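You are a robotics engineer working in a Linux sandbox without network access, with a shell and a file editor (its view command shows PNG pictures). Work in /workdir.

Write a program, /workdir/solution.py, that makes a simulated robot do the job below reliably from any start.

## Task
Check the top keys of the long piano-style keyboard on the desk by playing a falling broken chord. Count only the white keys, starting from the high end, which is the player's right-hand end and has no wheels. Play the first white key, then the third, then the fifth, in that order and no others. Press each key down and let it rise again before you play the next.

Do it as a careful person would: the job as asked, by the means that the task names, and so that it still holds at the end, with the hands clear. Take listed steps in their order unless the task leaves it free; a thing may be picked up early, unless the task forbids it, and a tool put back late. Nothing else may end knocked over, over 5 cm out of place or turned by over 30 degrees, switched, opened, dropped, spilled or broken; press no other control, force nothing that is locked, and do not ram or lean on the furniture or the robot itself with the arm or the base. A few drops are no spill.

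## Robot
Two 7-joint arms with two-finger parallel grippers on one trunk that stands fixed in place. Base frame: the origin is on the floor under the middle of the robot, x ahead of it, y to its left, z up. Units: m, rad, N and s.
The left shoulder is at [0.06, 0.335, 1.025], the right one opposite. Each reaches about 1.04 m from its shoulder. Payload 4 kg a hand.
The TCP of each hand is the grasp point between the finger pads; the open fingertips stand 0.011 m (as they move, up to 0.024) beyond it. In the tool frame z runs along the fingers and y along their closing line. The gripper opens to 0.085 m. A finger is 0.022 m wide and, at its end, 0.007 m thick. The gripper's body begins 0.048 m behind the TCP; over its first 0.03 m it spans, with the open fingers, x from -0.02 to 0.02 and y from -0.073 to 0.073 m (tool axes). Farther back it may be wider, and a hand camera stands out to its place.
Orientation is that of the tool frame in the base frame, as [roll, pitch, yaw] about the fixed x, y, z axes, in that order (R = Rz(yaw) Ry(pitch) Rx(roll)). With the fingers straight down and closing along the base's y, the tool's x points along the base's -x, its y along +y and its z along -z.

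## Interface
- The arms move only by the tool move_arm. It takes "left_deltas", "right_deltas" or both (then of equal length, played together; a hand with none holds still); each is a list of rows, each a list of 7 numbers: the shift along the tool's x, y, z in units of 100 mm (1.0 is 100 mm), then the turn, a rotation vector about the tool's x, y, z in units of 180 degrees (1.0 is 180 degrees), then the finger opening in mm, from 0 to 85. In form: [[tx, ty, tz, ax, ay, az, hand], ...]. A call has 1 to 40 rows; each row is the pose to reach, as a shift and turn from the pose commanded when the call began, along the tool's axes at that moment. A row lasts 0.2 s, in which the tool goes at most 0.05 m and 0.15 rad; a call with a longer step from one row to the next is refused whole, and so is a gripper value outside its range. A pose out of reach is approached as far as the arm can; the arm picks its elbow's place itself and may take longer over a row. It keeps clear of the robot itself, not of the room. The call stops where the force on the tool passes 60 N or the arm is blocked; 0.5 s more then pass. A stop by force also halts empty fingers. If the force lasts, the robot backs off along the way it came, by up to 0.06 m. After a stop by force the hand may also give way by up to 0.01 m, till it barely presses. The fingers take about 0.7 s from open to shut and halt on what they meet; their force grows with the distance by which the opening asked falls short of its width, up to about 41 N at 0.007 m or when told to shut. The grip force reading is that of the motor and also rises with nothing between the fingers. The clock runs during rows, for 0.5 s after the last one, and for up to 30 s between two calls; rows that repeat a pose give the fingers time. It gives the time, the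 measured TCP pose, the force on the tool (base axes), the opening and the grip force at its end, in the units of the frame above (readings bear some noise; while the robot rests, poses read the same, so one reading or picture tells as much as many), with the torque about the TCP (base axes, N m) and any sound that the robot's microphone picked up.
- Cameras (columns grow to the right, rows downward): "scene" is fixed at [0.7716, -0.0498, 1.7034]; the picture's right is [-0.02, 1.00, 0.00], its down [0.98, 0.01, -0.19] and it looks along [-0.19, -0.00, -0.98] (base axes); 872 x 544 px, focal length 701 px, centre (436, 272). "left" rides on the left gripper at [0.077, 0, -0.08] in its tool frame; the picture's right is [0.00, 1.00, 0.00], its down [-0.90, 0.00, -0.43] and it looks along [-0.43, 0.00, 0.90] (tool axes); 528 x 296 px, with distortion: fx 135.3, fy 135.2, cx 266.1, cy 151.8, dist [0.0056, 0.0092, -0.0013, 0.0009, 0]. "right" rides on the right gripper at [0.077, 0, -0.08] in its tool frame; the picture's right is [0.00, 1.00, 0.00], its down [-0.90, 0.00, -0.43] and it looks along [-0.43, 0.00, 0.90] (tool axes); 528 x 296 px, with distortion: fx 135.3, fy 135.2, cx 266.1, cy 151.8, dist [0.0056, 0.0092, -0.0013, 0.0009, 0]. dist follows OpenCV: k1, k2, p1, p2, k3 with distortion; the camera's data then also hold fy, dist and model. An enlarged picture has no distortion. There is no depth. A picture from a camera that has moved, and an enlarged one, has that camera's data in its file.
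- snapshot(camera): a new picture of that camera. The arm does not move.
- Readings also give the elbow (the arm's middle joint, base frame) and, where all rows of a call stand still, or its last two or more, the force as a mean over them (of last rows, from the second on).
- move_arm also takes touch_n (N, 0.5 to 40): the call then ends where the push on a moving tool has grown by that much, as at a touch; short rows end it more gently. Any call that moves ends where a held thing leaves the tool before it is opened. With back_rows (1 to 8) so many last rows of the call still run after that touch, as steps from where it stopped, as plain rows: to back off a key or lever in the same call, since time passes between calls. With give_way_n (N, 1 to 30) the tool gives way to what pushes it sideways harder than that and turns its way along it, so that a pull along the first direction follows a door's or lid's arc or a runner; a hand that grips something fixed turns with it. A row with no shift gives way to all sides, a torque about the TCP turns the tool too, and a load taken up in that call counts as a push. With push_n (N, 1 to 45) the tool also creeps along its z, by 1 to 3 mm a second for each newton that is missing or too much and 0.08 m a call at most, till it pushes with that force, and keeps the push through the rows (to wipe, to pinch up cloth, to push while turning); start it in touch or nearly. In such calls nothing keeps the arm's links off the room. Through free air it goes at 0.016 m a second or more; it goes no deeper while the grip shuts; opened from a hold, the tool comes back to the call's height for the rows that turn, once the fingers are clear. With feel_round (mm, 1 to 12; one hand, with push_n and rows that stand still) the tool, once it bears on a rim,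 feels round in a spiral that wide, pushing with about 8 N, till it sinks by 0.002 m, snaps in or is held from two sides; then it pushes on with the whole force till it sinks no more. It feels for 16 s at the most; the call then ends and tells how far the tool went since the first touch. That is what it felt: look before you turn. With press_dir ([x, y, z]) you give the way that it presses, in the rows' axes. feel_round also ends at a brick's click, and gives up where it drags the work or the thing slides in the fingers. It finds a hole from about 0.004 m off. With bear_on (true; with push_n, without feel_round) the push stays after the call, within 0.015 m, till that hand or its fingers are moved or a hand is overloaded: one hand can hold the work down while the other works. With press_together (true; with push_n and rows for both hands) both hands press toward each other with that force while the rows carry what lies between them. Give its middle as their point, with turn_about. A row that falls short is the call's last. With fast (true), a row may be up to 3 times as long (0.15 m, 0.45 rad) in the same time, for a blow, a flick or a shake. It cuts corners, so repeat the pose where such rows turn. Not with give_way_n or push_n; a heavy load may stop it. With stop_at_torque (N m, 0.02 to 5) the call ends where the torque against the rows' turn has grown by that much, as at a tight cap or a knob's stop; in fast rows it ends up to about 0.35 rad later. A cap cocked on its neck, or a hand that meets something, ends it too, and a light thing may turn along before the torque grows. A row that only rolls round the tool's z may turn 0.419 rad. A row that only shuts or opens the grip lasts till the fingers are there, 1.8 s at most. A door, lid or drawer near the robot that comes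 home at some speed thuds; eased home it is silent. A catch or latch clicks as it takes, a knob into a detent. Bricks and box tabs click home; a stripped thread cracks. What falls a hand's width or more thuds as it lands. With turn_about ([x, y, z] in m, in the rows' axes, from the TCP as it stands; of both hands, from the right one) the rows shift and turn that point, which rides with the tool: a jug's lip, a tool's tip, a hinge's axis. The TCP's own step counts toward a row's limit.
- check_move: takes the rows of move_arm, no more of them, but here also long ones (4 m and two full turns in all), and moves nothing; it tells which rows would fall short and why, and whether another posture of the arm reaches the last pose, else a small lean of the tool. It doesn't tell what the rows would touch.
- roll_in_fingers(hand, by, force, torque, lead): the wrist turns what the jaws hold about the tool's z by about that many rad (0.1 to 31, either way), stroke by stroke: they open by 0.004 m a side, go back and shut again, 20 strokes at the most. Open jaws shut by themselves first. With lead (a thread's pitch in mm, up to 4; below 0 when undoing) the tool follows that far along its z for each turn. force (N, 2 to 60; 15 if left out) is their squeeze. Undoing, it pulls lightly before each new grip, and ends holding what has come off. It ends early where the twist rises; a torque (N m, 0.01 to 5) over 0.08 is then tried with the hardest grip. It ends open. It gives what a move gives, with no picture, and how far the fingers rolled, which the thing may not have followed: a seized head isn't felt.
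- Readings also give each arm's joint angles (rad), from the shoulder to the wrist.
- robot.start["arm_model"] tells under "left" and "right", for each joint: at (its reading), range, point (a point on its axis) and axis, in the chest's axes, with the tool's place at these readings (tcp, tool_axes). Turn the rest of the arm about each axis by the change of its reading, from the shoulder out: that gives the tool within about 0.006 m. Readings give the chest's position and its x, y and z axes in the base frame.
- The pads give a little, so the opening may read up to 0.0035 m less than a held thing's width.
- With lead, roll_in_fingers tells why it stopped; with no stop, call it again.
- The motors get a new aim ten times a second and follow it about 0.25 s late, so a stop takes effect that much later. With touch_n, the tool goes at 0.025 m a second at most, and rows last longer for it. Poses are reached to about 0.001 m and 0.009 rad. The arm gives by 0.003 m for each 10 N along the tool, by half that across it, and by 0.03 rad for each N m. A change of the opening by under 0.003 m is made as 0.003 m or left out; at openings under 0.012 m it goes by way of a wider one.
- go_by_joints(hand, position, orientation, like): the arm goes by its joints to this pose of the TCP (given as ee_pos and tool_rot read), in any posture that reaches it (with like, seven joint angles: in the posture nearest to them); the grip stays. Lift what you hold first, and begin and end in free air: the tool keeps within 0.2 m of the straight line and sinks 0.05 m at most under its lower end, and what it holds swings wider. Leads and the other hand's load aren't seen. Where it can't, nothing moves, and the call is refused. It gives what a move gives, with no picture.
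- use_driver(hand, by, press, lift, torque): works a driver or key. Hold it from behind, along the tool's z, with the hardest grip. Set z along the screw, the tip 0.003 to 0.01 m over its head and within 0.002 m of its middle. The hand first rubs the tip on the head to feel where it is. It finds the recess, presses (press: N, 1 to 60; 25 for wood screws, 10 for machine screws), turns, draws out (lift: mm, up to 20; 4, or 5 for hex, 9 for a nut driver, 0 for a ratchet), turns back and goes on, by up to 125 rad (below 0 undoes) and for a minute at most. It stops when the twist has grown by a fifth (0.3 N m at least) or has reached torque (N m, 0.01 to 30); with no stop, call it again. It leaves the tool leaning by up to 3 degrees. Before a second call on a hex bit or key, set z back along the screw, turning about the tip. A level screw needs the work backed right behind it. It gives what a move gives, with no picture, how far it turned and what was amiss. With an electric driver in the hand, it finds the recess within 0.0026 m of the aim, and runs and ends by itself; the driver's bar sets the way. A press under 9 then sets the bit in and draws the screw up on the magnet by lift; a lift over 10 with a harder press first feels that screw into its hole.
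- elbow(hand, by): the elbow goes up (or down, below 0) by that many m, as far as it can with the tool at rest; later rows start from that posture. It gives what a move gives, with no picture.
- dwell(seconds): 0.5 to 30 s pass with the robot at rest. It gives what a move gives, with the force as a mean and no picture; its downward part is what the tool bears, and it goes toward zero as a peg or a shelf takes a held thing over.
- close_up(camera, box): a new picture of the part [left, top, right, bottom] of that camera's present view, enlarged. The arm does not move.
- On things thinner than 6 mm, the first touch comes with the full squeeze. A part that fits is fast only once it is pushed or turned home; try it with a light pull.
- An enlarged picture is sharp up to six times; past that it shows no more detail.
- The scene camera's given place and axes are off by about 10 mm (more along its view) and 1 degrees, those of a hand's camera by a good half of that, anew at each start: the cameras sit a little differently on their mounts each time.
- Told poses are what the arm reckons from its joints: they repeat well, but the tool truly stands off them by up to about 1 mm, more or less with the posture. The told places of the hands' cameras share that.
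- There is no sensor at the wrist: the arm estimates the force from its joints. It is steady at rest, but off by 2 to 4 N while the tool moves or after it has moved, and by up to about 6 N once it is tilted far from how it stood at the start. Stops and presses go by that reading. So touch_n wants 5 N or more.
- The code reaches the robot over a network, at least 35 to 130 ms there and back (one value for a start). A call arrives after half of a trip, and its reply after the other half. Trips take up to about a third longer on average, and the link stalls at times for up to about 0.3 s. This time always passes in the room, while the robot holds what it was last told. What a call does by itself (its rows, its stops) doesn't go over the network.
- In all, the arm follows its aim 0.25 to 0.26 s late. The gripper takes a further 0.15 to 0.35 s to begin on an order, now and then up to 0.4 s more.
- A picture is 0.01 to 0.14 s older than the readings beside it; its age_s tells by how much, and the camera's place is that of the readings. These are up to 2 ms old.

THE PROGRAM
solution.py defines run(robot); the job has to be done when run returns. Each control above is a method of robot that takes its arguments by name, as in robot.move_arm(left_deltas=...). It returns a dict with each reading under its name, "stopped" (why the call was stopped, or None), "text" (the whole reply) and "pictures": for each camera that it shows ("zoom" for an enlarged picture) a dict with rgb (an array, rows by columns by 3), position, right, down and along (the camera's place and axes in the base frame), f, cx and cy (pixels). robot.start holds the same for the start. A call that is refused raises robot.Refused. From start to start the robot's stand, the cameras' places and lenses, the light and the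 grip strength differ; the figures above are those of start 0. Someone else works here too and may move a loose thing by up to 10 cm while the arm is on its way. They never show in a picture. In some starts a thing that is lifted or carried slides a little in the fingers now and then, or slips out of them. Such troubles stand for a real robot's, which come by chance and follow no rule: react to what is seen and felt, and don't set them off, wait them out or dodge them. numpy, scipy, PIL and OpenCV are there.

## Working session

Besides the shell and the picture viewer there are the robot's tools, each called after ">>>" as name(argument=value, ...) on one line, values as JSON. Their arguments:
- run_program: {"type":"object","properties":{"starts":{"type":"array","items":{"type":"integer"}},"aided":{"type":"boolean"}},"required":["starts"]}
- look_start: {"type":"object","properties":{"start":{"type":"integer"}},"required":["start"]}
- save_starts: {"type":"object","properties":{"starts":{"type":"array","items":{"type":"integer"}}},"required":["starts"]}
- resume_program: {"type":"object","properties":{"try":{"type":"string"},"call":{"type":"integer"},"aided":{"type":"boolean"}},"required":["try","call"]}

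Start 0 reads:
t: 0.0
left_ee_pos: [0.5179, 0.1654, 0.9827]
left_tool_rot: [-3.141, 0.002, -3.142]
left_ft_force: [0.0, 0.0, 0.0]
left_wrist_torque: [0.0, 0.0, 0.0]
left_opening: 0.0853
left_grip_force: 0.0
left_joint angles: [-0.093, 0.578, -0.731, 1.431, 0.391, 1.281, 2.471]
left_elbow: [0.285, 0.3581, 1.38]
right_ee_pos: [0.4614, -0.2872, 1.0631]
right_tool_rot: [-3.141, 0.0, 3.14]
right_ft_force: [0.0, 0.0, 0.0]
right_wrist_torque: [0.0, 0.0, 0.0]
right_opening: 0.0853
right_grip_force: 0.0
right_joint angles: [-0.737, 0.593, -1.44, 1.513, 0.588, 1.545, 2.447]
right_elbow: [0.223, -0.493, 1.3769]
chest position: [0.0001, 0.0001, 1.0249]
chest axes: [[1.0, -0.0002, 0.0], [0.0002, 1.0, 0.0], [0.0, 0.0, 1.0]]
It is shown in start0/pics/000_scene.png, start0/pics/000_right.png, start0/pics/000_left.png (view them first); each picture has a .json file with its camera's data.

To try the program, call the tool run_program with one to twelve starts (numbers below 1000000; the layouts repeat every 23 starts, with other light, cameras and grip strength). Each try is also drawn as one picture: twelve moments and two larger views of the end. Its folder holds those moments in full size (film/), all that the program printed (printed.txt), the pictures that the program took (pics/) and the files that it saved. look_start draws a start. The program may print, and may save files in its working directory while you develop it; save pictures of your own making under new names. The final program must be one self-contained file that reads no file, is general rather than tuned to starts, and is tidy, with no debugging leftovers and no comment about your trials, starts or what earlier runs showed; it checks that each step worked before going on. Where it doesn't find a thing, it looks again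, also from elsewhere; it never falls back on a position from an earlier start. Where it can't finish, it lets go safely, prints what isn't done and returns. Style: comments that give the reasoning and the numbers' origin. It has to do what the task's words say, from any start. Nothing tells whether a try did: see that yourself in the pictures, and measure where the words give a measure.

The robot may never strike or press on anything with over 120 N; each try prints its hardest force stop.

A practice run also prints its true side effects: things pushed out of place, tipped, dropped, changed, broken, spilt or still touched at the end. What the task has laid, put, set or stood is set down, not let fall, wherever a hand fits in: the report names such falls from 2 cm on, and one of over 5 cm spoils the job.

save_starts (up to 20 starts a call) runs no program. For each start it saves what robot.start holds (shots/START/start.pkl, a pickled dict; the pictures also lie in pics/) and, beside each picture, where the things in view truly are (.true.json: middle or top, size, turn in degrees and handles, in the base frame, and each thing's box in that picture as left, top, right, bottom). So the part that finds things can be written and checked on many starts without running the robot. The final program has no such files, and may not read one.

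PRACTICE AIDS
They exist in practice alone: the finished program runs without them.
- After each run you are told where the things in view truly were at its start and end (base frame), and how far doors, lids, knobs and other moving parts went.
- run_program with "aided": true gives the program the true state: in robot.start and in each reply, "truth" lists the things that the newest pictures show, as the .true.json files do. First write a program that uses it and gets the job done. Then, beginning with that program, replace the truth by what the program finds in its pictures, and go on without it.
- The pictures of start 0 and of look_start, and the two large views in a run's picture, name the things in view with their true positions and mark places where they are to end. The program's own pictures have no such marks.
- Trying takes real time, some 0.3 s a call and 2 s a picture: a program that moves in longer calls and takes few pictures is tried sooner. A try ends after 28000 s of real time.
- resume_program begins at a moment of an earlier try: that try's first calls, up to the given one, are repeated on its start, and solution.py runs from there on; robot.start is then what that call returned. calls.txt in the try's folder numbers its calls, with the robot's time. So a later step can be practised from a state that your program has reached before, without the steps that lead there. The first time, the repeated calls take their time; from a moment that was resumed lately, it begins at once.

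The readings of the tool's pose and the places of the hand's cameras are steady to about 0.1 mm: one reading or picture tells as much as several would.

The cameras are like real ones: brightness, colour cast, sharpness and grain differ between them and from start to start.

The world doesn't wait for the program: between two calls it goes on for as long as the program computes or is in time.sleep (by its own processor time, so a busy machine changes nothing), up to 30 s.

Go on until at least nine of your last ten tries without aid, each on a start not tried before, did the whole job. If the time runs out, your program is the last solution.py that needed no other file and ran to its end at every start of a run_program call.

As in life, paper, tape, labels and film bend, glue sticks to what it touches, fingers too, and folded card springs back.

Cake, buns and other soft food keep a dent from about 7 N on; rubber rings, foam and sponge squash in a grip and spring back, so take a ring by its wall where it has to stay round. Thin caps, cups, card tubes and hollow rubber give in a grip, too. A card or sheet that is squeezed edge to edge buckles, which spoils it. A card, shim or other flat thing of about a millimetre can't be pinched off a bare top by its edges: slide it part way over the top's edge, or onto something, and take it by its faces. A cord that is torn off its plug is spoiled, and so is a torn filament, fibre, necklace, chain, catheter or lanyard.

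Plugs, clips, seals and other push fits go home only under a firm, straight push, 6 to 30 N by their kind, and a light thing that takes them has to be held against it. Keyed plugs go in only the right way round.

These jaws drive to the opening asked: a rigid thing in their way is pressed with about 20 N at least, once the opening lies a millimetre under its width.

```bash
cd /workdir; ls -laR . | head -50; cat start0/pics/*.json
```

```text
.:
total 16
drwxr-xr-x  4 agent agent 4096 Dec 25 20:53 .
drwxr-xr-x 22 root  root  4096 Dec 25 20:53 ..
drwxr-xr-x  2 agent agent 4096 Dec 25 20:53 pics
drwxr-xr-x  3 agent agent 4096 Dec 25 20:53 start0

./pics:
total 8
drwxr-xr-x 2 agent agent 4096 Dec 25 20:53 .
drwxr-xr-x 4 agent agent 4096 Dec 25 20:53 ..

./start0:
total 12
drwxr-xr-x 3 agent agent 4096 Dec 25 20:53 .
drwxr-xr-x 4 agent agent 4096 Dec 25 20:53 ..
drwxr-xr-x 2 agent agent 4096 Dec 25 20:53 pics

./start0/pics:
total 1112
drwxr-xr-x 2 agent agent   4096 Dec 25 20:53 .
drwxr-xr-x 3 agent agent   4096 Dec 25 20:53 ..
-rw-r--r-- 1 agent agent    272 Jan  1  1970 000_left.json
-rw-r--r-- 1 agent agent 206236 Jan  1  1970 000_left.png
-rw-r--r-- 1 agent agent    273 Jan  1  1970 000_right.json
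-rw-r--r-- 1 agent agent 243961 Jan  1  1970 000_right.png
-rw-r--r-- 1 agent agent    198 Jan  1  1970 000_scene.json
-rw-r--r-- 1 agent agent 662447 Jan  1  1970 000_scene.png
{"position": [0.4406, 0.1656, 1.0625], "right": [-0.001, 1.0, -0.0011], "down": [0.9024, 0.0015, 0.431], "along": [0.431, -0.0006, -0.9024], "f": 135.3, "cx": 266.1, "cy": 151.8, "fy": 135.2, "dist": [0.0056, 0.0092, -0.0013, 0.0009, 0], "model": "radial", "age_s": 0.046}{"position": [0.3844, -0.2872, 1.1419], "right": [-0.0, 1.0, -0.0007], "down": [0.9027, 0.0003, 0.4303], "along": [0.4303, -0.0006, -0.9027], "f": 135.3, "cx": 266.1, "cy": 151.8, "fy": 135.2, "dist": [0.0056, 0.0092, -0.0013, 0.0009, 0], "model": "radial", "age_s": 0.034}{"position": [0.7716, -0.0498, 1.7034], "right": [-0.0152, 0.9999, 0.0], "down": [0.9825, 0.015, -0.1854], "along": [-0.1854, -0.0028, -0.9827], "f": 700.9, "cx": 436.0, "cy": 272.0, "age_s": 0.053}
```

View /workdir/start0/pics/000_scene.png

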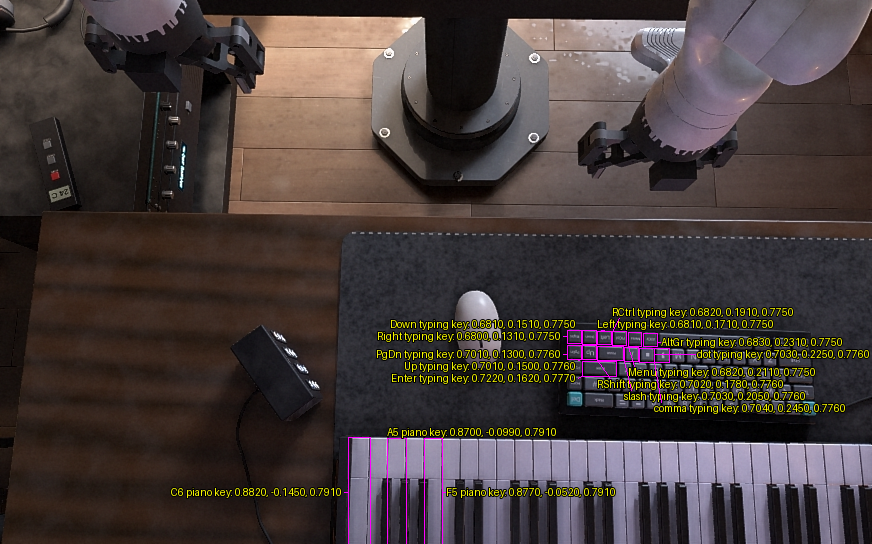

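View /workdir/start0/pics/000_right.png

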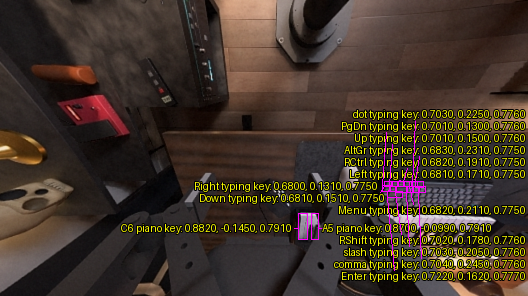

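View /workdir/start0/pics/000_left.png

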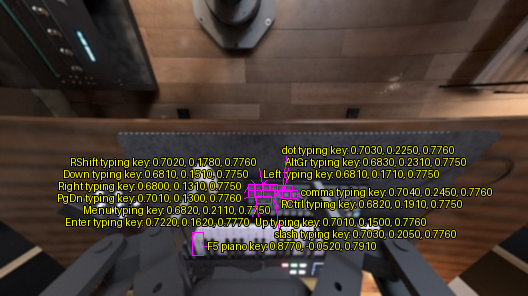

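>>> save_starts(starts=[0,1,2,3,4,5,6,7,8,9,10,11])

```text
shots/0: start.pkl, pics/000_scene.true.json, pics/000_right.true.json, pics/000_left.true.json
shots/1: start.pkl, pics/000_scene.true.json, pics/000_right.true.json, pics/000_left.true.json
shots/2: start.pkl, pics/000_scene.true.json, pics/000_right.true.json, pics/000_left.true.json
shots/3: start.pkl, pics/000_scene.true.json, pics/000_right.true.json, pics/000_left.true.json
shots/4: start.pkl, pics/000_scene.true.json, pics/000_right.true.json, pics/000_left.true.json
shots/5: start.pkl, pics/000_scene.true.json, pics/000_right.true.json, pics/000_left.true.json
shots/6: start.pkl, pics/000_scene.true.json, pics/000_right.true.json, pics/000_left.true.json
shots/7: start.pkl, pics/000_scene.true.json, pics/000_right.true.json, pics/000_left.true.json
shots/8: start.pkl, pics/000_scene.true.json, pics/000_right.true.json, pics/000_left.true.json
shots/9: start.pkl, pics/000_scene.true.json, pics/000_right.true.json, pics/000_left.true.json
shots/10: start.pkl, pics/000_scene.true.json, pics/000_right.true.json, pics/000_left.true.json
shots/11: start.pkl, pics/000_scene.true.json, pics/000_right.true.json, pics/000_left.true.json
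```

```bash
cd /workdir; ls -R shots/0; cat shots/0/pics/000_scene.true.json; python3 -c "
import pickle
d=pickle.load(open('shots/0/start.pkl','rb'))
for k,v in d.items():
    if k=='pictures':
        for c,p in v.items(): print(c,{a:(b if a!='rgb' else b.shape) for a,b in p.items()})
    else: print(k,repr(v))
"; nproc; python3 -c "import cv2,scipy,numpy,sys;print(cv2.__version__,scipy.__version__,numpy.__version__,sys.version)"
```

```text
shots/0:
pics
start.pkl

shots/0/pics:
000_left.json
000_left.png
000_left.true.json
000_right.json
000_right.png
000_right.true.json
000_scene.json
000_scene.png
000_scene.true.json
{"time_s": 0.0, "things": [{"name": "C6 piano key", "centre": [0.882, -0.145, 0.791], "handles": [[0.835, -0.145, 0.797]], "moves": "turns", "axis": [0.0, -1.0, 0.0], "pivot": [1.0, -0.134, 0.793], "now": -0.0, "shut_open": [0.0, 3.0], "box": [348, 437, 370, 544]}, {"name": "A5 piano key", "centre": [0.87, -0.099, 0.791], "handles": [[0.835, -0.099, 0.797]], "moves": "turns", "axis": [0.0, -1.0, 0.0], "pivot": [1.0, -0.088, 0.793], "now": -0.0, "shut_open": [0.0, 3.0], "box": [387, 438, 406, 544]}, {"name": "F5 piano key", "centre": [0.877, -0.052, 0.791], "handles": [[0.835, -0.054, 0.797]], "moves": "turns", "axis": [0.0, -1.0, 0.0], "pivot": [1.0, -0.042, 0.793], "now": -0.0, "shut_open": [0.0, 3.0], "box": [424, 438, 442, 544]}, {"name": "Left typing key", "centre": [0.681, 0.171, 0.775], "handles": [[0.681, 0.171, 0.78]], "moves": "slides", "axis": [0.0, 0.0, -1.0], "now": -0.0, "shut_open": [0.0, 0.004], "box": [597, 331, 611, 344]}, {"name": "Down typing key", "centre": [0.681, 0.151, 0.775], "handles": [[0.681, 0.151, 0.78]], "moves": "slides", "axis": [0.0, 0.0, -1.0], "now": -0.0, "shut_open": [0.0, 0.004], "box": [582, 330, 596, 344]}, {"name":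 "RCtrl typing key", "centre": [0.682, 0.191, 0.775], "handles": [[0.682, 0.191, 0.78]], "moves": "slides", "axis": [0.0, 0.0, -1.0], "now": -0.0, "shut_open": [0.0, 0.004], "box": [612, 331, 626, 345]}, {"name": "Right typing key", "centre": [0.68, 0.131, 0.775], "handles": [[0.68, 0.131, 0.78]], "moves": "slides", "axis": [0.0, 0.0, -1.0], "now": -0.0, "shut_open": [0.0, 0.004], "box": [567, 330, 581, 343]}, {"name": "Menu typing key", "centre": [0.682, 0.211, 0.775], "handles": [[0.682, 0.211, 0.78]], "moves": "slides", "axis": [0.0, 0.0, -1.0], "now": -0.0, "shut_open": [0.0, 0.004], "box": [628, 332, 641, 346]}, {"name": "AltGr typing key", "centre": [0.683, 0.231, 0.775], "handles": [[0.683, 0.231, 0.78]], "moves": "slides", "axis": [0.0, 0.0, -1.0], "now": -0.0, "shut_open": [0.0, 0.004], "box": [643, 333, 657, 346]}, {"name": "Up typing key", "centre": [0.701, 0.15, 0.776], "handles": [[0.701, 0.15, 0.782]], "moves": "slides", "axis": [0.0, 0.0, -1.0], "now": -0.0, "shut_open": [0.0, 0.004], "box": [582, 345, 596, 359]}, {"name": "RShift typing key", "centre": [0.702, 0.178, 0.776], "handles": [[0.702, 0.178, 0.782]], "moves": "slides", "axis": [0.0, 0.0, -1.0], "now": -0.0, "shut_open": [0.0, 0.004], "box": [597, 346, 623, 360]}, {"name": "PgDn typing key", "centre": [0.701, 0.13, 0.776], "handles": [[0.701, 0.13, 0.782]], "moves": "slides", "axis": [0.0, 0.0, -1.0], "now": -0.0, "shut_open": [0.0, 0.004], "box": [567, 345, 581, 359]}, {"name": "slash typing key", "centre": [0.703, 0.205, 0.776], "handles": [[0.703, 0.205, 0.782]], "moves": "slides", "axis": [0.0, 0.0, -1.0], "now": -0.0, "shut_open": [0.0, 0.004], "box": [624, 347, 638, 361]}, {"name": "dot typing key", "centre": [0.703, 0.225, 0.776], "handles": [[0.703, 0.225, 0.782]], "moves": "slides", "axis":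 [0.0, 0.0, -1.0], "now": -0.0, "shut_open": [0.0, 0.004], "box": [639, 348, 654, 362]}, {"name": "comma typing key", "centre": [0.704, 0.245, 0.776], "handles": [[0.704, 0.245, 0.782]], "moves": "slides", "axis": [0.0, 0.0, -1.0], "now": -0.0, "shut_open": [0.0, 0.004], "box": [654, 348, 669, 362]}, {"name": "Enter typing key", "centre": [0.722, 0.162, 0.777], "handles": [[0.722, 0.162, 0.784]], "moves": "slides", "axis": [0.0, 0.0, -1.0], "now": -0.0, "shut_open": [0.0, 0.004], "box": [582, 361, 616, 376]}]}stopped None
text 't: 0.0\nleft_ee_pos: [0.5179, 0.1654, 0.9827]\nleft_tool_rot: [-3.141, 0.002, -3.142]\nleft_ft_force: [0.0, 0.0, 0.0]\nleft_wrist_torque: [0.0, 0.0, 0.0]\nleft_opening: 0.0853\nleft_grip_force: 0.0\nleft_joint angles: [-0.093, 0.578, -0.731, 1.431, 0.391, 1.281, 2.471]\nleft_elbow: [0.285, 0.3581, 1.38]\nright_ee_pos: [0.4614, -0.2872, 1.0631]\nright_tool_rot: [-3.141, 0.0, 3.14]\nright_ft_force: [0.0, 0.0, 0.0]\nright_wrist_torque: [0.0, 0.0, 0.0]\nright_opening: 0.0853\nright_grip_force: 0.0\nright_joint angles: [-0.737, 0.593, -1.44, 1.513, 0.588, 1.545, 2.447]\nright_elbow: [0.223, -0.493, 1.3769]\nchest position: [0.0001, 0.0001, 1.0249]\nchest axes: [[1.0, -0.0002, 0.0], [0.0002, 1.0, 0.0], [0.0, 0.0, 1.0]]'
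t 0.0
left_ee_pos [0.5179, 0.1654, 0.9827]
left_tool_rot [-3.141, 0.002, -3.142]
left_ft_force [0.0, 0.0, 0.0]
left_wrist_torque [0.0, 0.0, 0.0]
left_opening 0.0853
left_grip_force 0.0
left_joint angles [-0.093, 0.578, -0.731, 1.431, 0.391, 1.281, 2.471]
left_elbow [0.285, 0.3581, 1.38]
right_ee_pos [0.4614, -0.2872, 1.0631]
right_tool_rot [-3.141, 0.0, 3.14]
right_ft_force [0.0, 0.0, 0.0]
right_wrist_torque [0.0, 0.0, 0.0]
right_opening 0.0853
right_grip_force 0.0
right_joint angles [-0.737, 0.593, -1.44, 1.513, 0.588, 1.545, 2.447]
right_elbow [0.223, -0.493, 1.3769]
chest position [0.0001, 0.0001, 1.0249]
chest axes [[1.0, -0.0002, 0.0], [0.0002, 1.0, 0.0], [0.0, 0.0, 1.0]]
scene {'position': array([ 0.7716, -0.0498,  1.7034]), 'right': array([-0.0152,  0.9999,  0.    ]), 'down': array([ 0.9825,  0.015 , -0.1854]), 'along': array([-0.1854, -0.0028, -0.9827]), 'f': 700.9, 'cx': 436.0, 'cy': 272.0, 'age_s': 0.053, 'rgb': (544, 872, 3)}
right {'position': array([ 0.3844, -0.2872,  1.1419]), 'right': array([-0.e+00,  1.e+00, -7.e-04]), 'down': array([9.027e-01, 3.000e-04, 4.303e-01]), 'along': array([ 4.303e-01, -6.000e-04, -9.027e-01]), 'f': 135.3, 'cx': 266.1, 'cy': 151.8, 'fy': 135.2, 'dist': array([ 0.0056,  0.0092, -0.0013,  0.0009,  0.    ]), 'model': 'radial', 'age_s': 0.034, 'rgb': (296, 528, 3)}
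left {'position': array([0.4406, 0.1656, 1.0625]), 'right': array([-0.001 ,  1.    , -0.0011]), 'down': array([0.9024, 0.0015, 0.431 ]), 'along': array([ 4.310e-01, -6.000e-04, -9.024e-01]), 'f': 135.3, 'cx': 266.1, 'cy': 151.8, 'fy': 135.2, 'dist': array([ 0.0056,  0.0092, -0.0013,  0.0009,  0.    ]), 'model': 'radial', 'age_s': 0.046, 'rgb': (296, 528, 3)}
arm_model {'left': {'at': [-0.09268, 0.57788, -0.73199, 1.43047, 0.39095, 1.2802, 2.47208], 'range': [[-3.05433, 3.05433], [-2.19911, 2.19911], [-3.05433, 3.05433], [0.03491, 2.53073], [-3.05433, 3.05433], [-2.04204, 2.04204], [-3.05433, 3.05433]], 'point': [[0.06, 0.33, -0.1284], [0.0595, 0.3354, 0.0], [0.1733, 0.3523, 0.1762], [0.2847, 0.3579, 0.3548], [0.4382, 0.2289, 0.2977], [0.5177, 0.1657, 0.2674], [0.5178, 0.1655, 0.1]], 'axis': [[0.0, 0.0, -1.0], [-0.0925, 0.9957, 0.0], [0.5439, 0.0505, 0.8376], [0.4887, 0.7924, -0.3651], [0.7515, -0.5949, -0.2852], [0.6207, 0.7841, 0.0002], [0.0012, -0.0007, -1.0]], 'slides': [False, False, False, False, False, False, False], 'tcp': [0.518, 0.1654, -0.0421], 'tool_axes': [[-1.0, 0.0, -0.0012], [0.0, 1.0, -0.0007], [0.0012, -0.0007, -1.0]]}, 'right': {'at': [-0.73653, 0.59376, -1.43972, 1.51355, 0.58853, 1.54462, 2.44713], 'range': [[-3.05433, 3.05433], [-2.19911, 2.19911], [-3.05433, 3.05433], [0.03491, 2.53073], [-3.05433, 3.05433], [-2.04204, 2.04204], [-3.05433, 3.05433]], 'point': [[0.06, -0.33, -0.1284], [0.0564, -0.334, 0.0], [0.1393, -0.4178, 0.1744], [0.2232, -0.4927, 0.3523], [0.3801, -0.3553, 0.3505], [0.4614, -0.2875, 0.3478], [0.4614, -0.2874, 0.1803]], 'axis': [[0.0, 0.0, 1.0], [0.6717, 0.7408, 0.0], [-0.4144, 0.3758, -0.8289], [-0.5209, 0.6489, 0.5546], [-0.7687, -0.6391, 0.0256], [-0.6393, 0.769, -0.0004], [-0.0007, -0.0001, 1.0]], 'slides': [False, False, False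, False, False, False, False], 'tcp': [0.4615, -0.2874, 0.0383], 'tool_axes': [[-1.0, 0.0009, -0.0007], [0.0009, 1.0, 0.0001], [0.0007, 0.0001, -1.0]]}}
2
4.12.0 1.16.1 2.3.5 3.13.15 (main, Aug  5 2026, 12:25:43) [GCC 15.3.0]
```

>>> save_starts(starts=[12,13,14,15,16,17,18,19,20,21,22])

```text
shots/12: start.pkl, pics/000_scene.true.json, pics/000_right.true.json, pics/000_left.true.json
shots/13: start.pkl, pics/000_scene.true.json, pics/000_right.true.json, pics/000_left.true.json
shots/14: start.pkl, pics/000_scene.true.json, pics/000_right.true.json, pics/000_left.true.json
shots/15: start.pkl, pics/000_scene.true.json, pics/000_right.true.json, pics/000_left.true.json
shots/16: start.pkl, pics/000_scene.true.json, pics/000_right.true.json, pics/000_left.true.json
shots/17: start.pkl, pics/000_scene.true.json, pics/000_right.true.json, pics/000_left.true.json
shots/18: start.pkl, pics/000_scene.true.json, pics/000_right.true.json, pics/000_left.true.json
shots/19: start.pkl, pics/000_scene.true.json, pics/000_right.true.json, pics/000_left.true.json
shots/20: start.pkl, pics/000_scene.true.json, pics/000_right.true.json, pics/000_left.true.json
shots/21: start.pkl, pics/000_scene.true.json, pics/000_right.true.json, pics/000_left.true.json
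shots/22: start.pkl, pics/000_scene.true.json, pics/000_right.true.json, pics/000_left.true.json
```

```bash
cd /workdir; cat > sheet.py <<'E'
import pickle,json,numpy as np,cv2,sys
ims=[]
for s in range(23):
    d=pickle.load(open(f'shots/{s}/start.pkl','rb'))
    p=d['pictures']['scene']
    t=json.load(open(f'shots/{s}/pics/000_scene.true.json'))
    ks=[x for x in t['things'] if 'piano' in x['name']]
    print(s,p['position'],p['along'],p['f'],d['left_ee_pos'],d['right_ee_pos'],d['chest position'])
    for k in ks: print('    ',k['name'],k['centre'],k['handles'],k['axis'],k['pivot'],k['shut_open'],k['box'])
    print('    ',[x['name'] for x in t['things'] if 'piano' not in x['name'] and 'typing' not in x['name']])
    im=p['rgb'][:,:,::-1].copy()
    cv2.putText(im,str(s),(10,40),0,1.2,(0,255,255),2)
    ims.append(im)
ims.append(np.zeros_like(ims[0]))
for i in range(4):
    g=ims[i*6:i*6+6]
    cv2.imwrite(f'/tmp/sheet{i}.png',np.vstack([np.hstack(g[j:j+2]) for j in (0,2,4)]))
E
python3 sheet.py
```

```text
0 [ 0.7716 -0.0498  1.7034] [-0.1854 -0.0028 -0.9827] 700.9 [0.5179, 0.1654, 0.9827] [0.4614, -0.2872, 1.0631] [0.0001, 0.0001, 1.0249]
     C6 piano key [0.882, -0.145, 0.791] [[0.835, -0.145, 0.797]] [0.0, -1.0, 0.0] [1.0, -0.134, 0.793] [0.0, 3.0] [348, 437, 370, 544]
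     A5 piano key [0.87, -0.099, 0.791] [[0.835, -0.099, 0.797]] [0.0, -1.0, 0.0] [1.0, -0.088, 0.793] [0.0, 3.0] [387, 438, 406, 544]
     F5 piano key [0.877, -0.052, 0.791] [[0.835, -0.054, 0.797]] [0.0, -1.0, 0.0] [1.0, -0.042, 0.793] [0.0, 3.0] [424, 438, 442, 544]
     []
1 [0.8151 0.0129 1.6647] [-0.2126 -0.0052 -0.9771] 743.6 [0.491, 0.233, 1.0338] [0.5136, -0.1778, 0.9908] [-0.0, 0.0001, 1.0249]
     C6 piano key [0.882, -0.045, 0.791] [[0.835, -0.045, 0.797]] [0.0, -1.0, 0.0] [1.0, -0.034, 0.793] [0.0, 3.0] [355, 441, 379, 544]
     A5 piano key [0.87, 0.001, 0.791] [[0.835, 0.001, 0.797]] [0.0, -1.0, 0.0] [1.0, 0.012, 0.793] [0.0, 3.0] [399, 442, 420, 544]
     F5 piano key [0.877, 0.048, 0.791] [[0.835, 0.046, 0.797]] [0.0, -1.0, 0.0] [1.0, 0.058, 0.793] [0.0, 3.0] [440, 443, 460, 544]
     ['shortcut pad solo button', 'shortcut pad mono button', 'shortcut pad mute button', 'shortcut pad new button', 'shortcut pad next button', 'shortcut pad mark button', 'shortcut pad back button', 'shortcut pad', 'shortcut pad bounce button', 'shortcut pad click button', 'shortcut pad zoom button', 'shortcut pad arm button']
2 [0.9445 0.0543 1.6472] [-0.3952 -0.0583 -0.9167] 660.5 [0.5084, 0.1914, 1.0506] [0.4633, -0.2841, 1.0193] [0.0001, 0.0, 1.0248]
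     C6 piano key [0.882, -0.095, 0.791] [[0.835, -0.095, 0.797]] [0.0, -1.0, 0.0] [1.0, -0.084, 0.793] [0.0, 3.0] [308, 441, 346, 544]
     A5 piano key [0.87, -0.049, 0.791] [[0.835, -0.049, 0.797]] [0.0, -1.0, 0.0] [1.0, -0.038, 0.793] [0.0, 3.0] [352, 446, 382, 544]
     F5 piano key [0.877, -0.002, 0.791] [[0.835, -0.004, 0.797]] [0.0, -1.0, 0.0] [1.0, 0.008, 0.793] [0.0, 3.0] [390, 451, 418, 544]
     ['shortcut pad solo button', 'shortcut pad mono button', 'shortcut pad mute button']
3 [ 0.8007 -0.1333  1.6955] [-0.2894 -0.0176 -0.9571] 548.0 [0.4385, 0.1391, 1.0616] [0.4577, -0.2942, 1.0486] [-0.0, -0.0, 1.0249]
     C6 piano key [0.882, -0.145, 0.791] [[0.835, -0.145, 0.797]] [0.0, -1.0, 0.0] [1.0, -0.134, 0.793] [0.0, 3.0] [413, 432, 432, 527]
     A5 piano key [0.87, -0.099, 0.791] [[0.835, -0.099, 0.797]] [0.0, -1.0, 0.0] [1.0, -0.088, 0.793] [0.0, 3.0] [446, 434, 461, 529]
     F5 piano key [0.877, -0.052, 0.791] [[0.835, -0.054, 0.797]] [0.0, -1.0, 0.0] [1.0, -0.042, 0.793] [0.0, 3.0] [475, 435, 490, 531]
     ['shortcut pad solo button', 'shortcut pad mono button', 'shortcut pad mute button', 'shortcut pad next button', 'shortcut pad new button', 'shortcut pad mark button', 'shortcut pad back button', 'shortcut pad']
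4 [0.8495 0.1525 1.6872] [-0.2999 -0.1157 -0.9469] 682.0 [0.4101, 0.2079, 1.0838] [0.4881, -0.2395, 1.0356] [-0.0001, 0.0, 1.0249]
     C6 piano key [0.882, -0.045, 0.791] [[0.835, -0.045, 0.797]] [0.0, -1.0, 0.0] [1.0, -0.034, 0.793] [0.0, 3.0] [258, 422, 320, 531]
     A5 piano key [0.87, 0.001, 0.791] [[0.835, 0.001, 0.797]] [0.0, -1.0, 0.0] [1.0, 0.012, 0.793] [0.0, 3.0] [295, 436, 352, 544]
     F5 piano key [0.877, 0.048, 0.791] [[0.835, 0.046, 0.797]] [0.0, -1.0, 0.0] [1.0, 0.058, 0.793] [0.0, 3.0] [333, 449, 384, 544]
     ['shortcut pad solo button', 'shortcut pad mono button', 'shortcut pad mute button', 'shortcut pad new button', 'shortcut pad mark button', 'shortcut pad', 'shortcut pad bounce button', 'shortcut pad click button', 'shortcut pad zoom button', 'shortcut pad arm button']
5 [ 0.8365 -0.0421  1.6811] [-2.561e-01 -8.000e-04 -9.666e-01] 691.0 [0.4958, 0.2234, 1.0556] [0.4896, -0.2353, 1.0036] [-0.0, 0.0001, 1.0248]
     C6 piano key [0.882, -0.095, 0.791] [[0.835, -0.095, 0.797]] [0.0, -1.0, 0.0] [1.0, -0.084, 0.793] [0.0, 3.0] [386, 444, 407, 544]
     A5 piano key [0.87, -0.049, 0.791] [[0.835, -0.049, 0.797]] [0.0, -1.0, 0.0] [1.0, -0.038, 0.793] [0.0, 3.0] [425, 444, 442, 544]
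     F5 piano key [0.877, -0.002, 0.791] [[0.835, -0.004, 0.797]] [0.0, -1.0, 0.0] [1.0, 0.008, 0.793] [0.0, 3.0] [461, 444, 479, 544]
     ['shortcut pad solo button', 'shortcut pad mono button', 'shortcut pad mute button', 'shortcut pad next button', 'shortcut pad new button', 'shortcut pad mark button', 'shortcut pad back button', 'shortcut pad', 'shortcut pad bounce button', 'shortcut pad click button']
6 [ 0.8076 -0.0062  1.677 ] [-0.2632 -0.0454 -0.9637] 628.2 [0.5272, 0.1314, 0.9895] [0.4189, -0.1905, 1.0847] [-0.0001, -0.0001, 1.0246]
     C6 piano key [0.882, -0.145, 0.791] [[0.835, -0.145, 0.797]] [0.0, -1.0, 0.0] [1.0, -0.134, 0.793] [0.0, 3.0] [300, 432, 338, 542]
     A5 piano key [0.87, -0.099, 0.791] [[0.835, -0.099, 0.797]] [0.0, -1.0, 0.0] [1.0, -0.088, 0.793] [0.0, 3.0] [339, 438, 371, 544]
     F5 piano key [0.877, -0.052, 0.791] [[0.835, -0.054, 0.797]] [0.0, -1.0, 0.0] [1.0, -0.042, 0.793] [0.0, 3.0] [375, 444, 404, 544]
     []
7 [ 0.8069 -0.0914  1.6342] [-0.1847  0.1975 -0.9627] 730.9 [0.516, 0.1706, 1.0245] [0.5084, -0.1925, 1.0109] [0.0001, -0.0, 1.0248]
     C6 piano key [0.882, -0.045, 0.791] [[0.835, -0.045, 0.797]] [0.0, -1.0, 0.0] [1.0, -0.033, 0.793] [0.0, 3.0] [466, 459, 566, 544]
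     A5 piano key [0.87, 0.001, 0.791] [[0.835, 0.001, 0.797]] [0.0, -1.0, 0.0] [1.0, 0.012, 0.793] [0.0, 3.0] [494, 428, 597, 529]
     F5 piano key [0.877, 0.048, 0.791] [[0.835, 0.046, 0.797]] [0.0, -1.0, 0.0] [1.0, 0.058, 0.793] [0.0, 3.0] [521, 398, 628, 497]
     ['shortcut pad solo button', 'shortcut pad mono button', 'shortcut pad mute button', 'shortcut pad new button', 'shortcut pad next button', 'shortcut pad mark button', 'computer mouse', 'shortcut pad']
8 [ 0.7302 -0.042   1.6818] [-1.156e-01  8.000e-04 -9.933e-01] 621.1 [0.521, 0.1549, 1.0117] [0.4266, -0.1708, 1.0718] [0.0001, 0.0001, 1.0249]
     C6 piano key [0.882, -0.095, 0.791] [[0.835, -0.095, 0.797]] [0.0, -1.0, 0.0] [1.0, -0.084, 0.793] [0.0, 3.0] [392, 403, 408, 504]
     A5 piano key [0.87, -0.049, 0.791] [[0.835, -0.049, 0.797]] [0.0, -1.0, 0.0] [1.0, -0.038, 0.793] [0.0, 3.0] [425, 403, 441, 504]
     F5 piano key [0.877, -0.002, 0.791] [[0.835, -0.004, 0.797]] [0.0, -1.0, 0.0] [1.0, 0.008, 0.793] [0.0, 3.0] [457, 403, 474, 504]
     ['computer mouse']
9 [0.7286 0.0583 1.69  ] [-0.1911 -0.1701 -0.9667] 714.2 [0.5073, 0.1948, 1.049] [0.4686, -0.276, 1.0066] [-0.0001, -0.0001, 1.0245]
     C6 piano key [0.882, -0.145, 0.791] [[0.835, -0.145, 0.797]] [0.0, -1.0, 0.0] [1.0, -0.134, 0.793] [0.0, 3.0] [185, 408, 279, 505]
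     A5 piano key [0.87, -0.099, 0.791] [[0.835, -0.099, 0.797]] [0.0, -1.0, 0.0] [1.0, -0.088, 0.793] [0.0, 3.0] [214, 433, 305, 528]
     F5 piano key [0.877, -0.052, 0.791] [[0.835, -0.054, 0.797]] [0.0, -1.0, 0.0] [1.0, -0.042, 0.793] [0.0, 3.0] [246, 459, 331, 544]
     ['shortcut pad solo button', 'shortcut pad mono button', 'shortcut pad mute button', 'shortcut pad next button', 'shortcut pad new button', 'shortcut pad mark button']
10 [ 0.9684 -0.0317  1.6344] [-0.3852  0.0207 -0.9226] 729.6 [0.5003, 0.2134, 1.0516] [0.4878, -0.24, 0.9836] [-0.0, -0.0001, 1.0247]
     C6 piano key [0.882, -0.045, 0.791] [[0.835, -0.045, 0.797]] [0.0, -1.0, 0.0] [1.0, -0.034, 0.793] [0.0, 3.0] [415, 418, 440, 544]
     A5 piano key [0.87, 0.001, 0.791] [[0.835, 0.001, 0.797]] [0.0, -1.0, 0.0] [1.0, 0.012, 0.793] [0.0, 3.0] [455, 417, 477, 542]
     F5 piano key [0.877, 0.048, 0.791] [[0.835, 0.046, 0.797]] [0.0, -1.0, 0.0] [1.0, 0.058, 0.793] [0.0, 3.0] [493, 415, 523, 540]
     ['shortcut pad solo button', 'shortcut pad mono button', 'shortcut pad mute button', 'shortcut pad next button', 'shortcut pad new button', 'shortcut pad mark button', 'shortcut pad back button', 'shortcut pad', 'shortcut pad bounce button']
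11 [ 0.8801 -0.0608  1.6581] [-0.2904 -0.0106 -0.9568] 694.8 [0.5263, 0.1358, 0.9861] [0.4828, -0.2492, 1.0745] [-0.0, -0.0002, 1.0248]
     C6 piano key [0.882, -0.095, 0.791] [[0.835, -0.095, 0.797]] [0.0, -1.0, 0.0] [1.0, -0.084, 0.793] [0.0, 3.0] [376, 444, 401, 544]
     A5 piano key [0.87, -0.049, 0.791] [[0.835, -0.049, 0.797]] [0.0, -1.0, 0.0] [1.0, -0.038, 0.793] [0.0, 3.0] [418, 446, 438, 544]
     F5 piano key [0.877, -0.002, 0.791] [[0.835, -0.004, 0.797]] [0.0, -1.0, 0.0] [1.0, 0.008, 0.793] [0.0, 3.0] [456, 448, 476, 544]
     ['computer mouse']
12 [ 0.8725 -0.2718  1.6517] [-0.3526  0.1805 -0.9182] 607.0 [0.4446, 0.1165, 1.0589] [0.4515, -0.3029, 1.0419] [-0.0, 0.0001, 1.0248]
     C6 piano key [0.882, -0.145, 0.791] [[0.835, -0.145, 0.797]] [0.0, -1.0, 0.0] [1.0, -0.134, 0.793] [0.0, 3.0] [486, 430, 552, 534]
     A5 piano key [0.87, -0.099, 0.791] [[0.835, -0.099, 0.797]] [0.0, -1.0, 0.0] [1.0, -0.088, 0.793] [0.0, 3.0] [514, 415, 578, 514]
     F5 piano key [0.877, -0.052, 0.791] [[0.835, -0.054, 0.797]] [0.0, -1.0, 0.0] [1.0, -0.042, 0.793] [0.0, 3.0] [542, 399, 610, 496]
     ['shortcut pad solo button', 'shortcut pad mono button', 'shortcut pad mute button', 'shortcut pad new button', 'shortcut pad mark button', 'shortcut pad back button', 'shortcut pad']
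13 [0.7593 0.0289 1.7185] [-0.2483  0.0266 -0.9683] 535.1 [0.4809, 0.2529, 1.0051] [0.4812, -0.2532, 1.0627] [0.0001, 0.0002, 1.0249]
     C6 piano key [0.882, -0.045, 0.791] [[0.835, -0.045, 0.797]] [0.0, -1.0, 0.0] [1.0, -0.034, 0.793] [0.0, 3.0] [399, 446, 420, 536]
     A5 piano key [0.87, 0.001, 0.791] [[0.835, 0.001, 0.797]] [0.0, -1.0, 0.0] [1.0, 0.012, 0.793] [0.0, 3.0] [426, 443, 444, 533]
     F5 piano key [0.877, 0.048, 0.791] [[0.835, 0.046, 0.797]] [0.0, -1.0, 0.0] [1.0, 0.058, 0.793] [0.0, 3.0] [453, 441, 476, 530]
     []
14 [ 0.7684 -0.0176  1.6924] [-0.2334  0.0189 -0.9722] 572.9 [0.4421, 0.1236, 1.0716] [0.4685, -0.2752, 1.0231] [0.0002, 0.0, 1.025]
     C6 piano key [0.882, -0.095, 0.791] [[0.835, -0.095, 0.797]] [0.0, -1.0, 0.0] [1.0, -0.084, 0.793] [0.0, 3.0] [382, 444, 404, 543]
     A5 piano key [0.87, -0.049, 0.791] [[0.835, -0.049, 0.797]] [0.0, -1.0, 0.0] [1.0, -0.038, 0.793] [0.0, 3.0] [412, 441, 431, 540]
     F5 piano key [0.877, -0.002, 0.791] [[0.835, -0.004, 0.797]] [0.0, -1.0, 0.0] [1.0, 0.008, 0.793] [0.0, 3.0] [443, 438, 466, 537]
     ['shortcut pad solo button', 'shortcut pad mono button', 'shortcut pad mute button', 'shortcut pad mark button', 'shortcut pad', 'shortcut pad click button', 'computer mouse']
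15 [ 0.9262 -0.0788  1.6652] [-0.3639  0.0096 -0.9314] 659.4 [0.4371, 0.1431, 1.074] [0.4643, -0.2827, 1.0231] [-0.0001, -0.0002, 1.0247]
     C6 piano key [0.882, -0.145, 0.791] [[0.835, -0.145, 0.797]] [0.0, -1.0, 0.0] [1.0, -0.134, 0.793] [0.0, 3.0] [376, 436, 394, 544]
     A5 piano key [0.87, -0.099, 0.791] [[0.835, -0.099, 0.797]] [0.0, -1.0, 0.0] [1.0, -0.088, 0.793] [0.0, 3.0] [412, 435, 429, 544]
     F5 piano key [0.877, -0.052, 0.791] [[0.835, -0.054, 0.797]] [0.0, -1.0, 0.0] [1.0, -0.042, 0.793] [0.0, 3.0] [446, 434, 467, 544]
     ['shortcut pad solo button', 'shortcut pad mono button', 'shortcut pad mute button', 'shortcut pad mark button', 'shortcut pad', 'shortcut pad click button']
16 [ 0.9163 -0.1444  1.6203] [-0.3631  0.1398 -0.9212] 673.4 [0.4957, 0.2228, 1.0185] [0.5048, -0.1991, 0.986] [0.0001, -0.0, 1.0247]
     C6 piano key [0.882, -0.045, 0.791] [[0.835, -0.045, 0.797]] [0.0, -1.0, 0.0] [1.0, -0.033, 0.793] [0.0, 3.0] [452, 441, 509, 544]
     A5 piano key [0.87, 0.001, 0.791] [[0.835, 0.001, 0.797]] [0.0, -1.0, 0.0] [1.0, 0.012, 0.793] [0.0, 3.0] [486, 428, 544, 544]
     F5 piano key [0.877, 0.048, 0.791] [[0.835, 0.046, 0.797]] [0.0, -1.0, 0.0] [1.0, 0.058, 0.793] [0.0, 3.0] [520, 415, 584, 529]
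     ['shortcut pad solo button', 'shortcut pad mono button', 'shortcut pad mute button', 'shortcut pad next button', 'shortcut pad new button', 'shortcut pad mark button', 'shortcut pad back button', 'shortcut pad', 'shortcut pad bounce button']
17 [0.6442 0.0118 1.6812] [-0.0013  0.0066 -1.    ] 678.7 [0.4402, 0.1328, 1.0636] [0.5008, -0.2106, 1.0083] [0.0002, -0.0001, 1.0248]
     C6 piano key [0.882, -0.095, 0.791] [[0.835, -0.095, 0.797]] [0.0, -1.0, 0.0] [1.0, -0.084, 0.793] [0.0, 3.0] [520, 26, 538, 135]
     A5 piano key [0.87, -0.049, 0.791] [[0.835, -0.049, 0.797]] [0.0, -1.0, 0.0] [1.0, -0.038, 0.793] [0.0, 3.0] [485, 27, 502, 135]
     F5 piano key [0.877, -0.002, 0.791] [[0.835, -0.004, 0.797]] [0.0, -1.0, 0.0] [1.0, 0.008, 0.793] [0.0, 3.0] [449, 27, 467, 135]
     ['shortcut pad solo button', 'shortcut pad mute button', 'shortcut pad mono button', 'shortcut pad new button', 'shortcut pad next button', 'shortcut pad mark button', 'shortcut pad back button', 'shortcut pad bounce button', 'shortcut pad', 'shortcut pad click button', 'shortcut pad zoom button', 'shortcut pad arm button', 'shortcut pad dim button']
18 [ 0.788  -0.0443  1.6969] [-0.1919  0.0424 -0.9805] 688.2 [0.513, 0.18, 1.022] [0.534, -0.3285, 0.9772] [0.0, -0.0001, 1.0249]
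     C6 piano key [0.882, -0.095, 0.791] [[0.835, -0.095, 0.797]] [0.0, -1.0, 0.0] [1.0, -0.084, 0.793] [0.0, 3.0] [382, 427, 419, 541]
     A5 piano key [0.87, -0.049, 0.791] [[0.835, -0.049, 0.797]] [0.0, -1.0, 0.0] [1.0, -0.038, 0.793] [0.0, 3.0] [417, 420, 451, 532]
     F5 piano key [0.877, -0.002, 0.791] [[0.835, -0.004, 0.797]] [0.0, -1.0, 0.0] [1.0, 0.008, 0.793] [0.0, 3.0] [452, 412, 491, 524]
     ['shortcut pad solo button', 'shortcut pad mono button', 'shortcut pad mute button', 'shortcut pad next button', 'shortcut pad new button', 'shortcut pad mark button', 'shortcut pad', 'shortcut pad back button']
19 [ 0.836  -0.0034  1.6777] [-0.2709  0.0168 -0.9625] 639.9 [0.4398, 0.1343, 1.0816] [0.4872, -0.2403, 1.0485] [-0.0, 0.0, 1.0248]
     C6 piano key [0.882, -0.095, 0.791] [[0.835, -0.095, 0.797]] [0.0, -1.0, 0.0] [1.0, -0.084, 0.793] [0.0, 3.0] [346, 421, 365, 529]
     A5 piano key [0.87, -0.049, 0.791] [[0.835, -0.049, 0.797]] [0.0, -1.0, 0.0] [1.0, -0.038, 0.793] [0.0, 3.0] [380, 419, 397, 527]
     F5 piano key [0.877, -0.002, 0.791] [[0.835, -0.004, 0.797]] [0.0, -1.0, 0.0] [1.0, 0.008, 0.793] [0.0, 3.0] [413, 417, 434, 525]
     ['shortcut pad solo button', 'shortcut pad mute button', 'shortcut pad mono button', 'shortcut pad next button', 'shortcut pad mark button', 'shortcut pad', 'shortcut pad click button', 'computer mouse']
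20 [ 0.7651 -0.2532  1.6411] [-0.0921  0.3841 -0.9187] 747.3 [0.5136, 0.1782, 1.031] [0.4824, -0.249, 1.0114] [0.0001, -0.0001, 1.0248]
     C6 piano key [0.882, -0.095, 0.791] [[0.835, -0.095, 0.797]] [0.0, -1.0, 0.0] [1.0, -0.083, 0.793] [0.0, 3.0] [499, 445, 622, 492]
     A5 piano key [0.87, -0.049, 0.791] [[0.835, -0.049, 0.797]] [0.0, -1.0, 0.0] [1.0, -0.038, 0.793] [0.0, 3.0] [507, 406, 627, 446]
     F5 piano key [0.877, -0.002, 0.791] [[0.835, -0.004, 0.797]] [0.0, -1.0, 0.0] [1.0, 0.008, 0.793] [0.0, 3.0] [515, 369, 633, 407]
     ['shortcut pad solo button', 'shortcut pad mono button', 'shortcut pad mute button', 'shortcut pad next button']
21 [0.7173 0.0338 1.6751] [-0.0519 -0.2253 -0.9729] 747.3 [0.4454, 0.1162, 1.0622] [0.4897, -0.235, 1.0575] [-0.0001, -0.0001, 1.0248]
     C6 piano key [0.882, -0.095, 0.791] [[0.835, -0.095, 0.797]] [0.0, -1.0, 0.0] [1.0, -0.084, 0.793] [0.0, 3.0] [226, 353, 343, 396]
     A5 piano key [0.87, -0.049, 0.791] [[0.835, -0.049, 0.797]] [0.0, -1.0, 0.0] [1.0, -0.038, 0.793] [0.0, 3.0] [232, 391, 350, 429]
     F5 piano key [0.877, -0.002, 0.791] [[0.835, -0.004, 0.797]] [0.0, -1.0, 0.0] [1.0, 0.008, 0.793] [0.0, 3.0] [238, 430, 357, 474]
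     ['shortcut pad solo button', 'shortcut pad mute button', 'shortcut pad mono button', 'shortcut pad new button', 'shortcut pad mark button', 'shortcut pad next button', 'shortcut pad', 'shortcut pad bounce button', 'shortcut pad back button', 'shortcut pad click button', 'computer mouse']
22 [ 0.616  -0.0696  1.6881] [ 0.026  -0.041  -0.9988] 747.3 [0.5273, 0.13, 1.012] [0.4223, -0.1813, 1.0843] [0.0001, 0.0001, 1.025]
     C6 piano key [0.882, -0.095, 0.791] [[0.835, -0.095, 0.797]] [0.0, -1.0, 0.0] [1.0, -0.083, 0.793] [0.0, 3.0] [209, 136, 315, 211]
     A5 piano key [0.87, -0.049, 0.791] [[0.835, -0.049, 0.797]] [0.0, -1.0, 0.0] [1.0, -0.038, 0.793] [0.0, 3.0] [191, 171, 295, 243]
     F5 piano key [0.877, -0.002, 0.791] [[0.835, -0.004, 0.797]] [0.0, -1.0, 0.0] [1.0, 0.008, 0.793] [0.0, 3.0] [168, 204, 274, 275]
     ['computer mouse']
```

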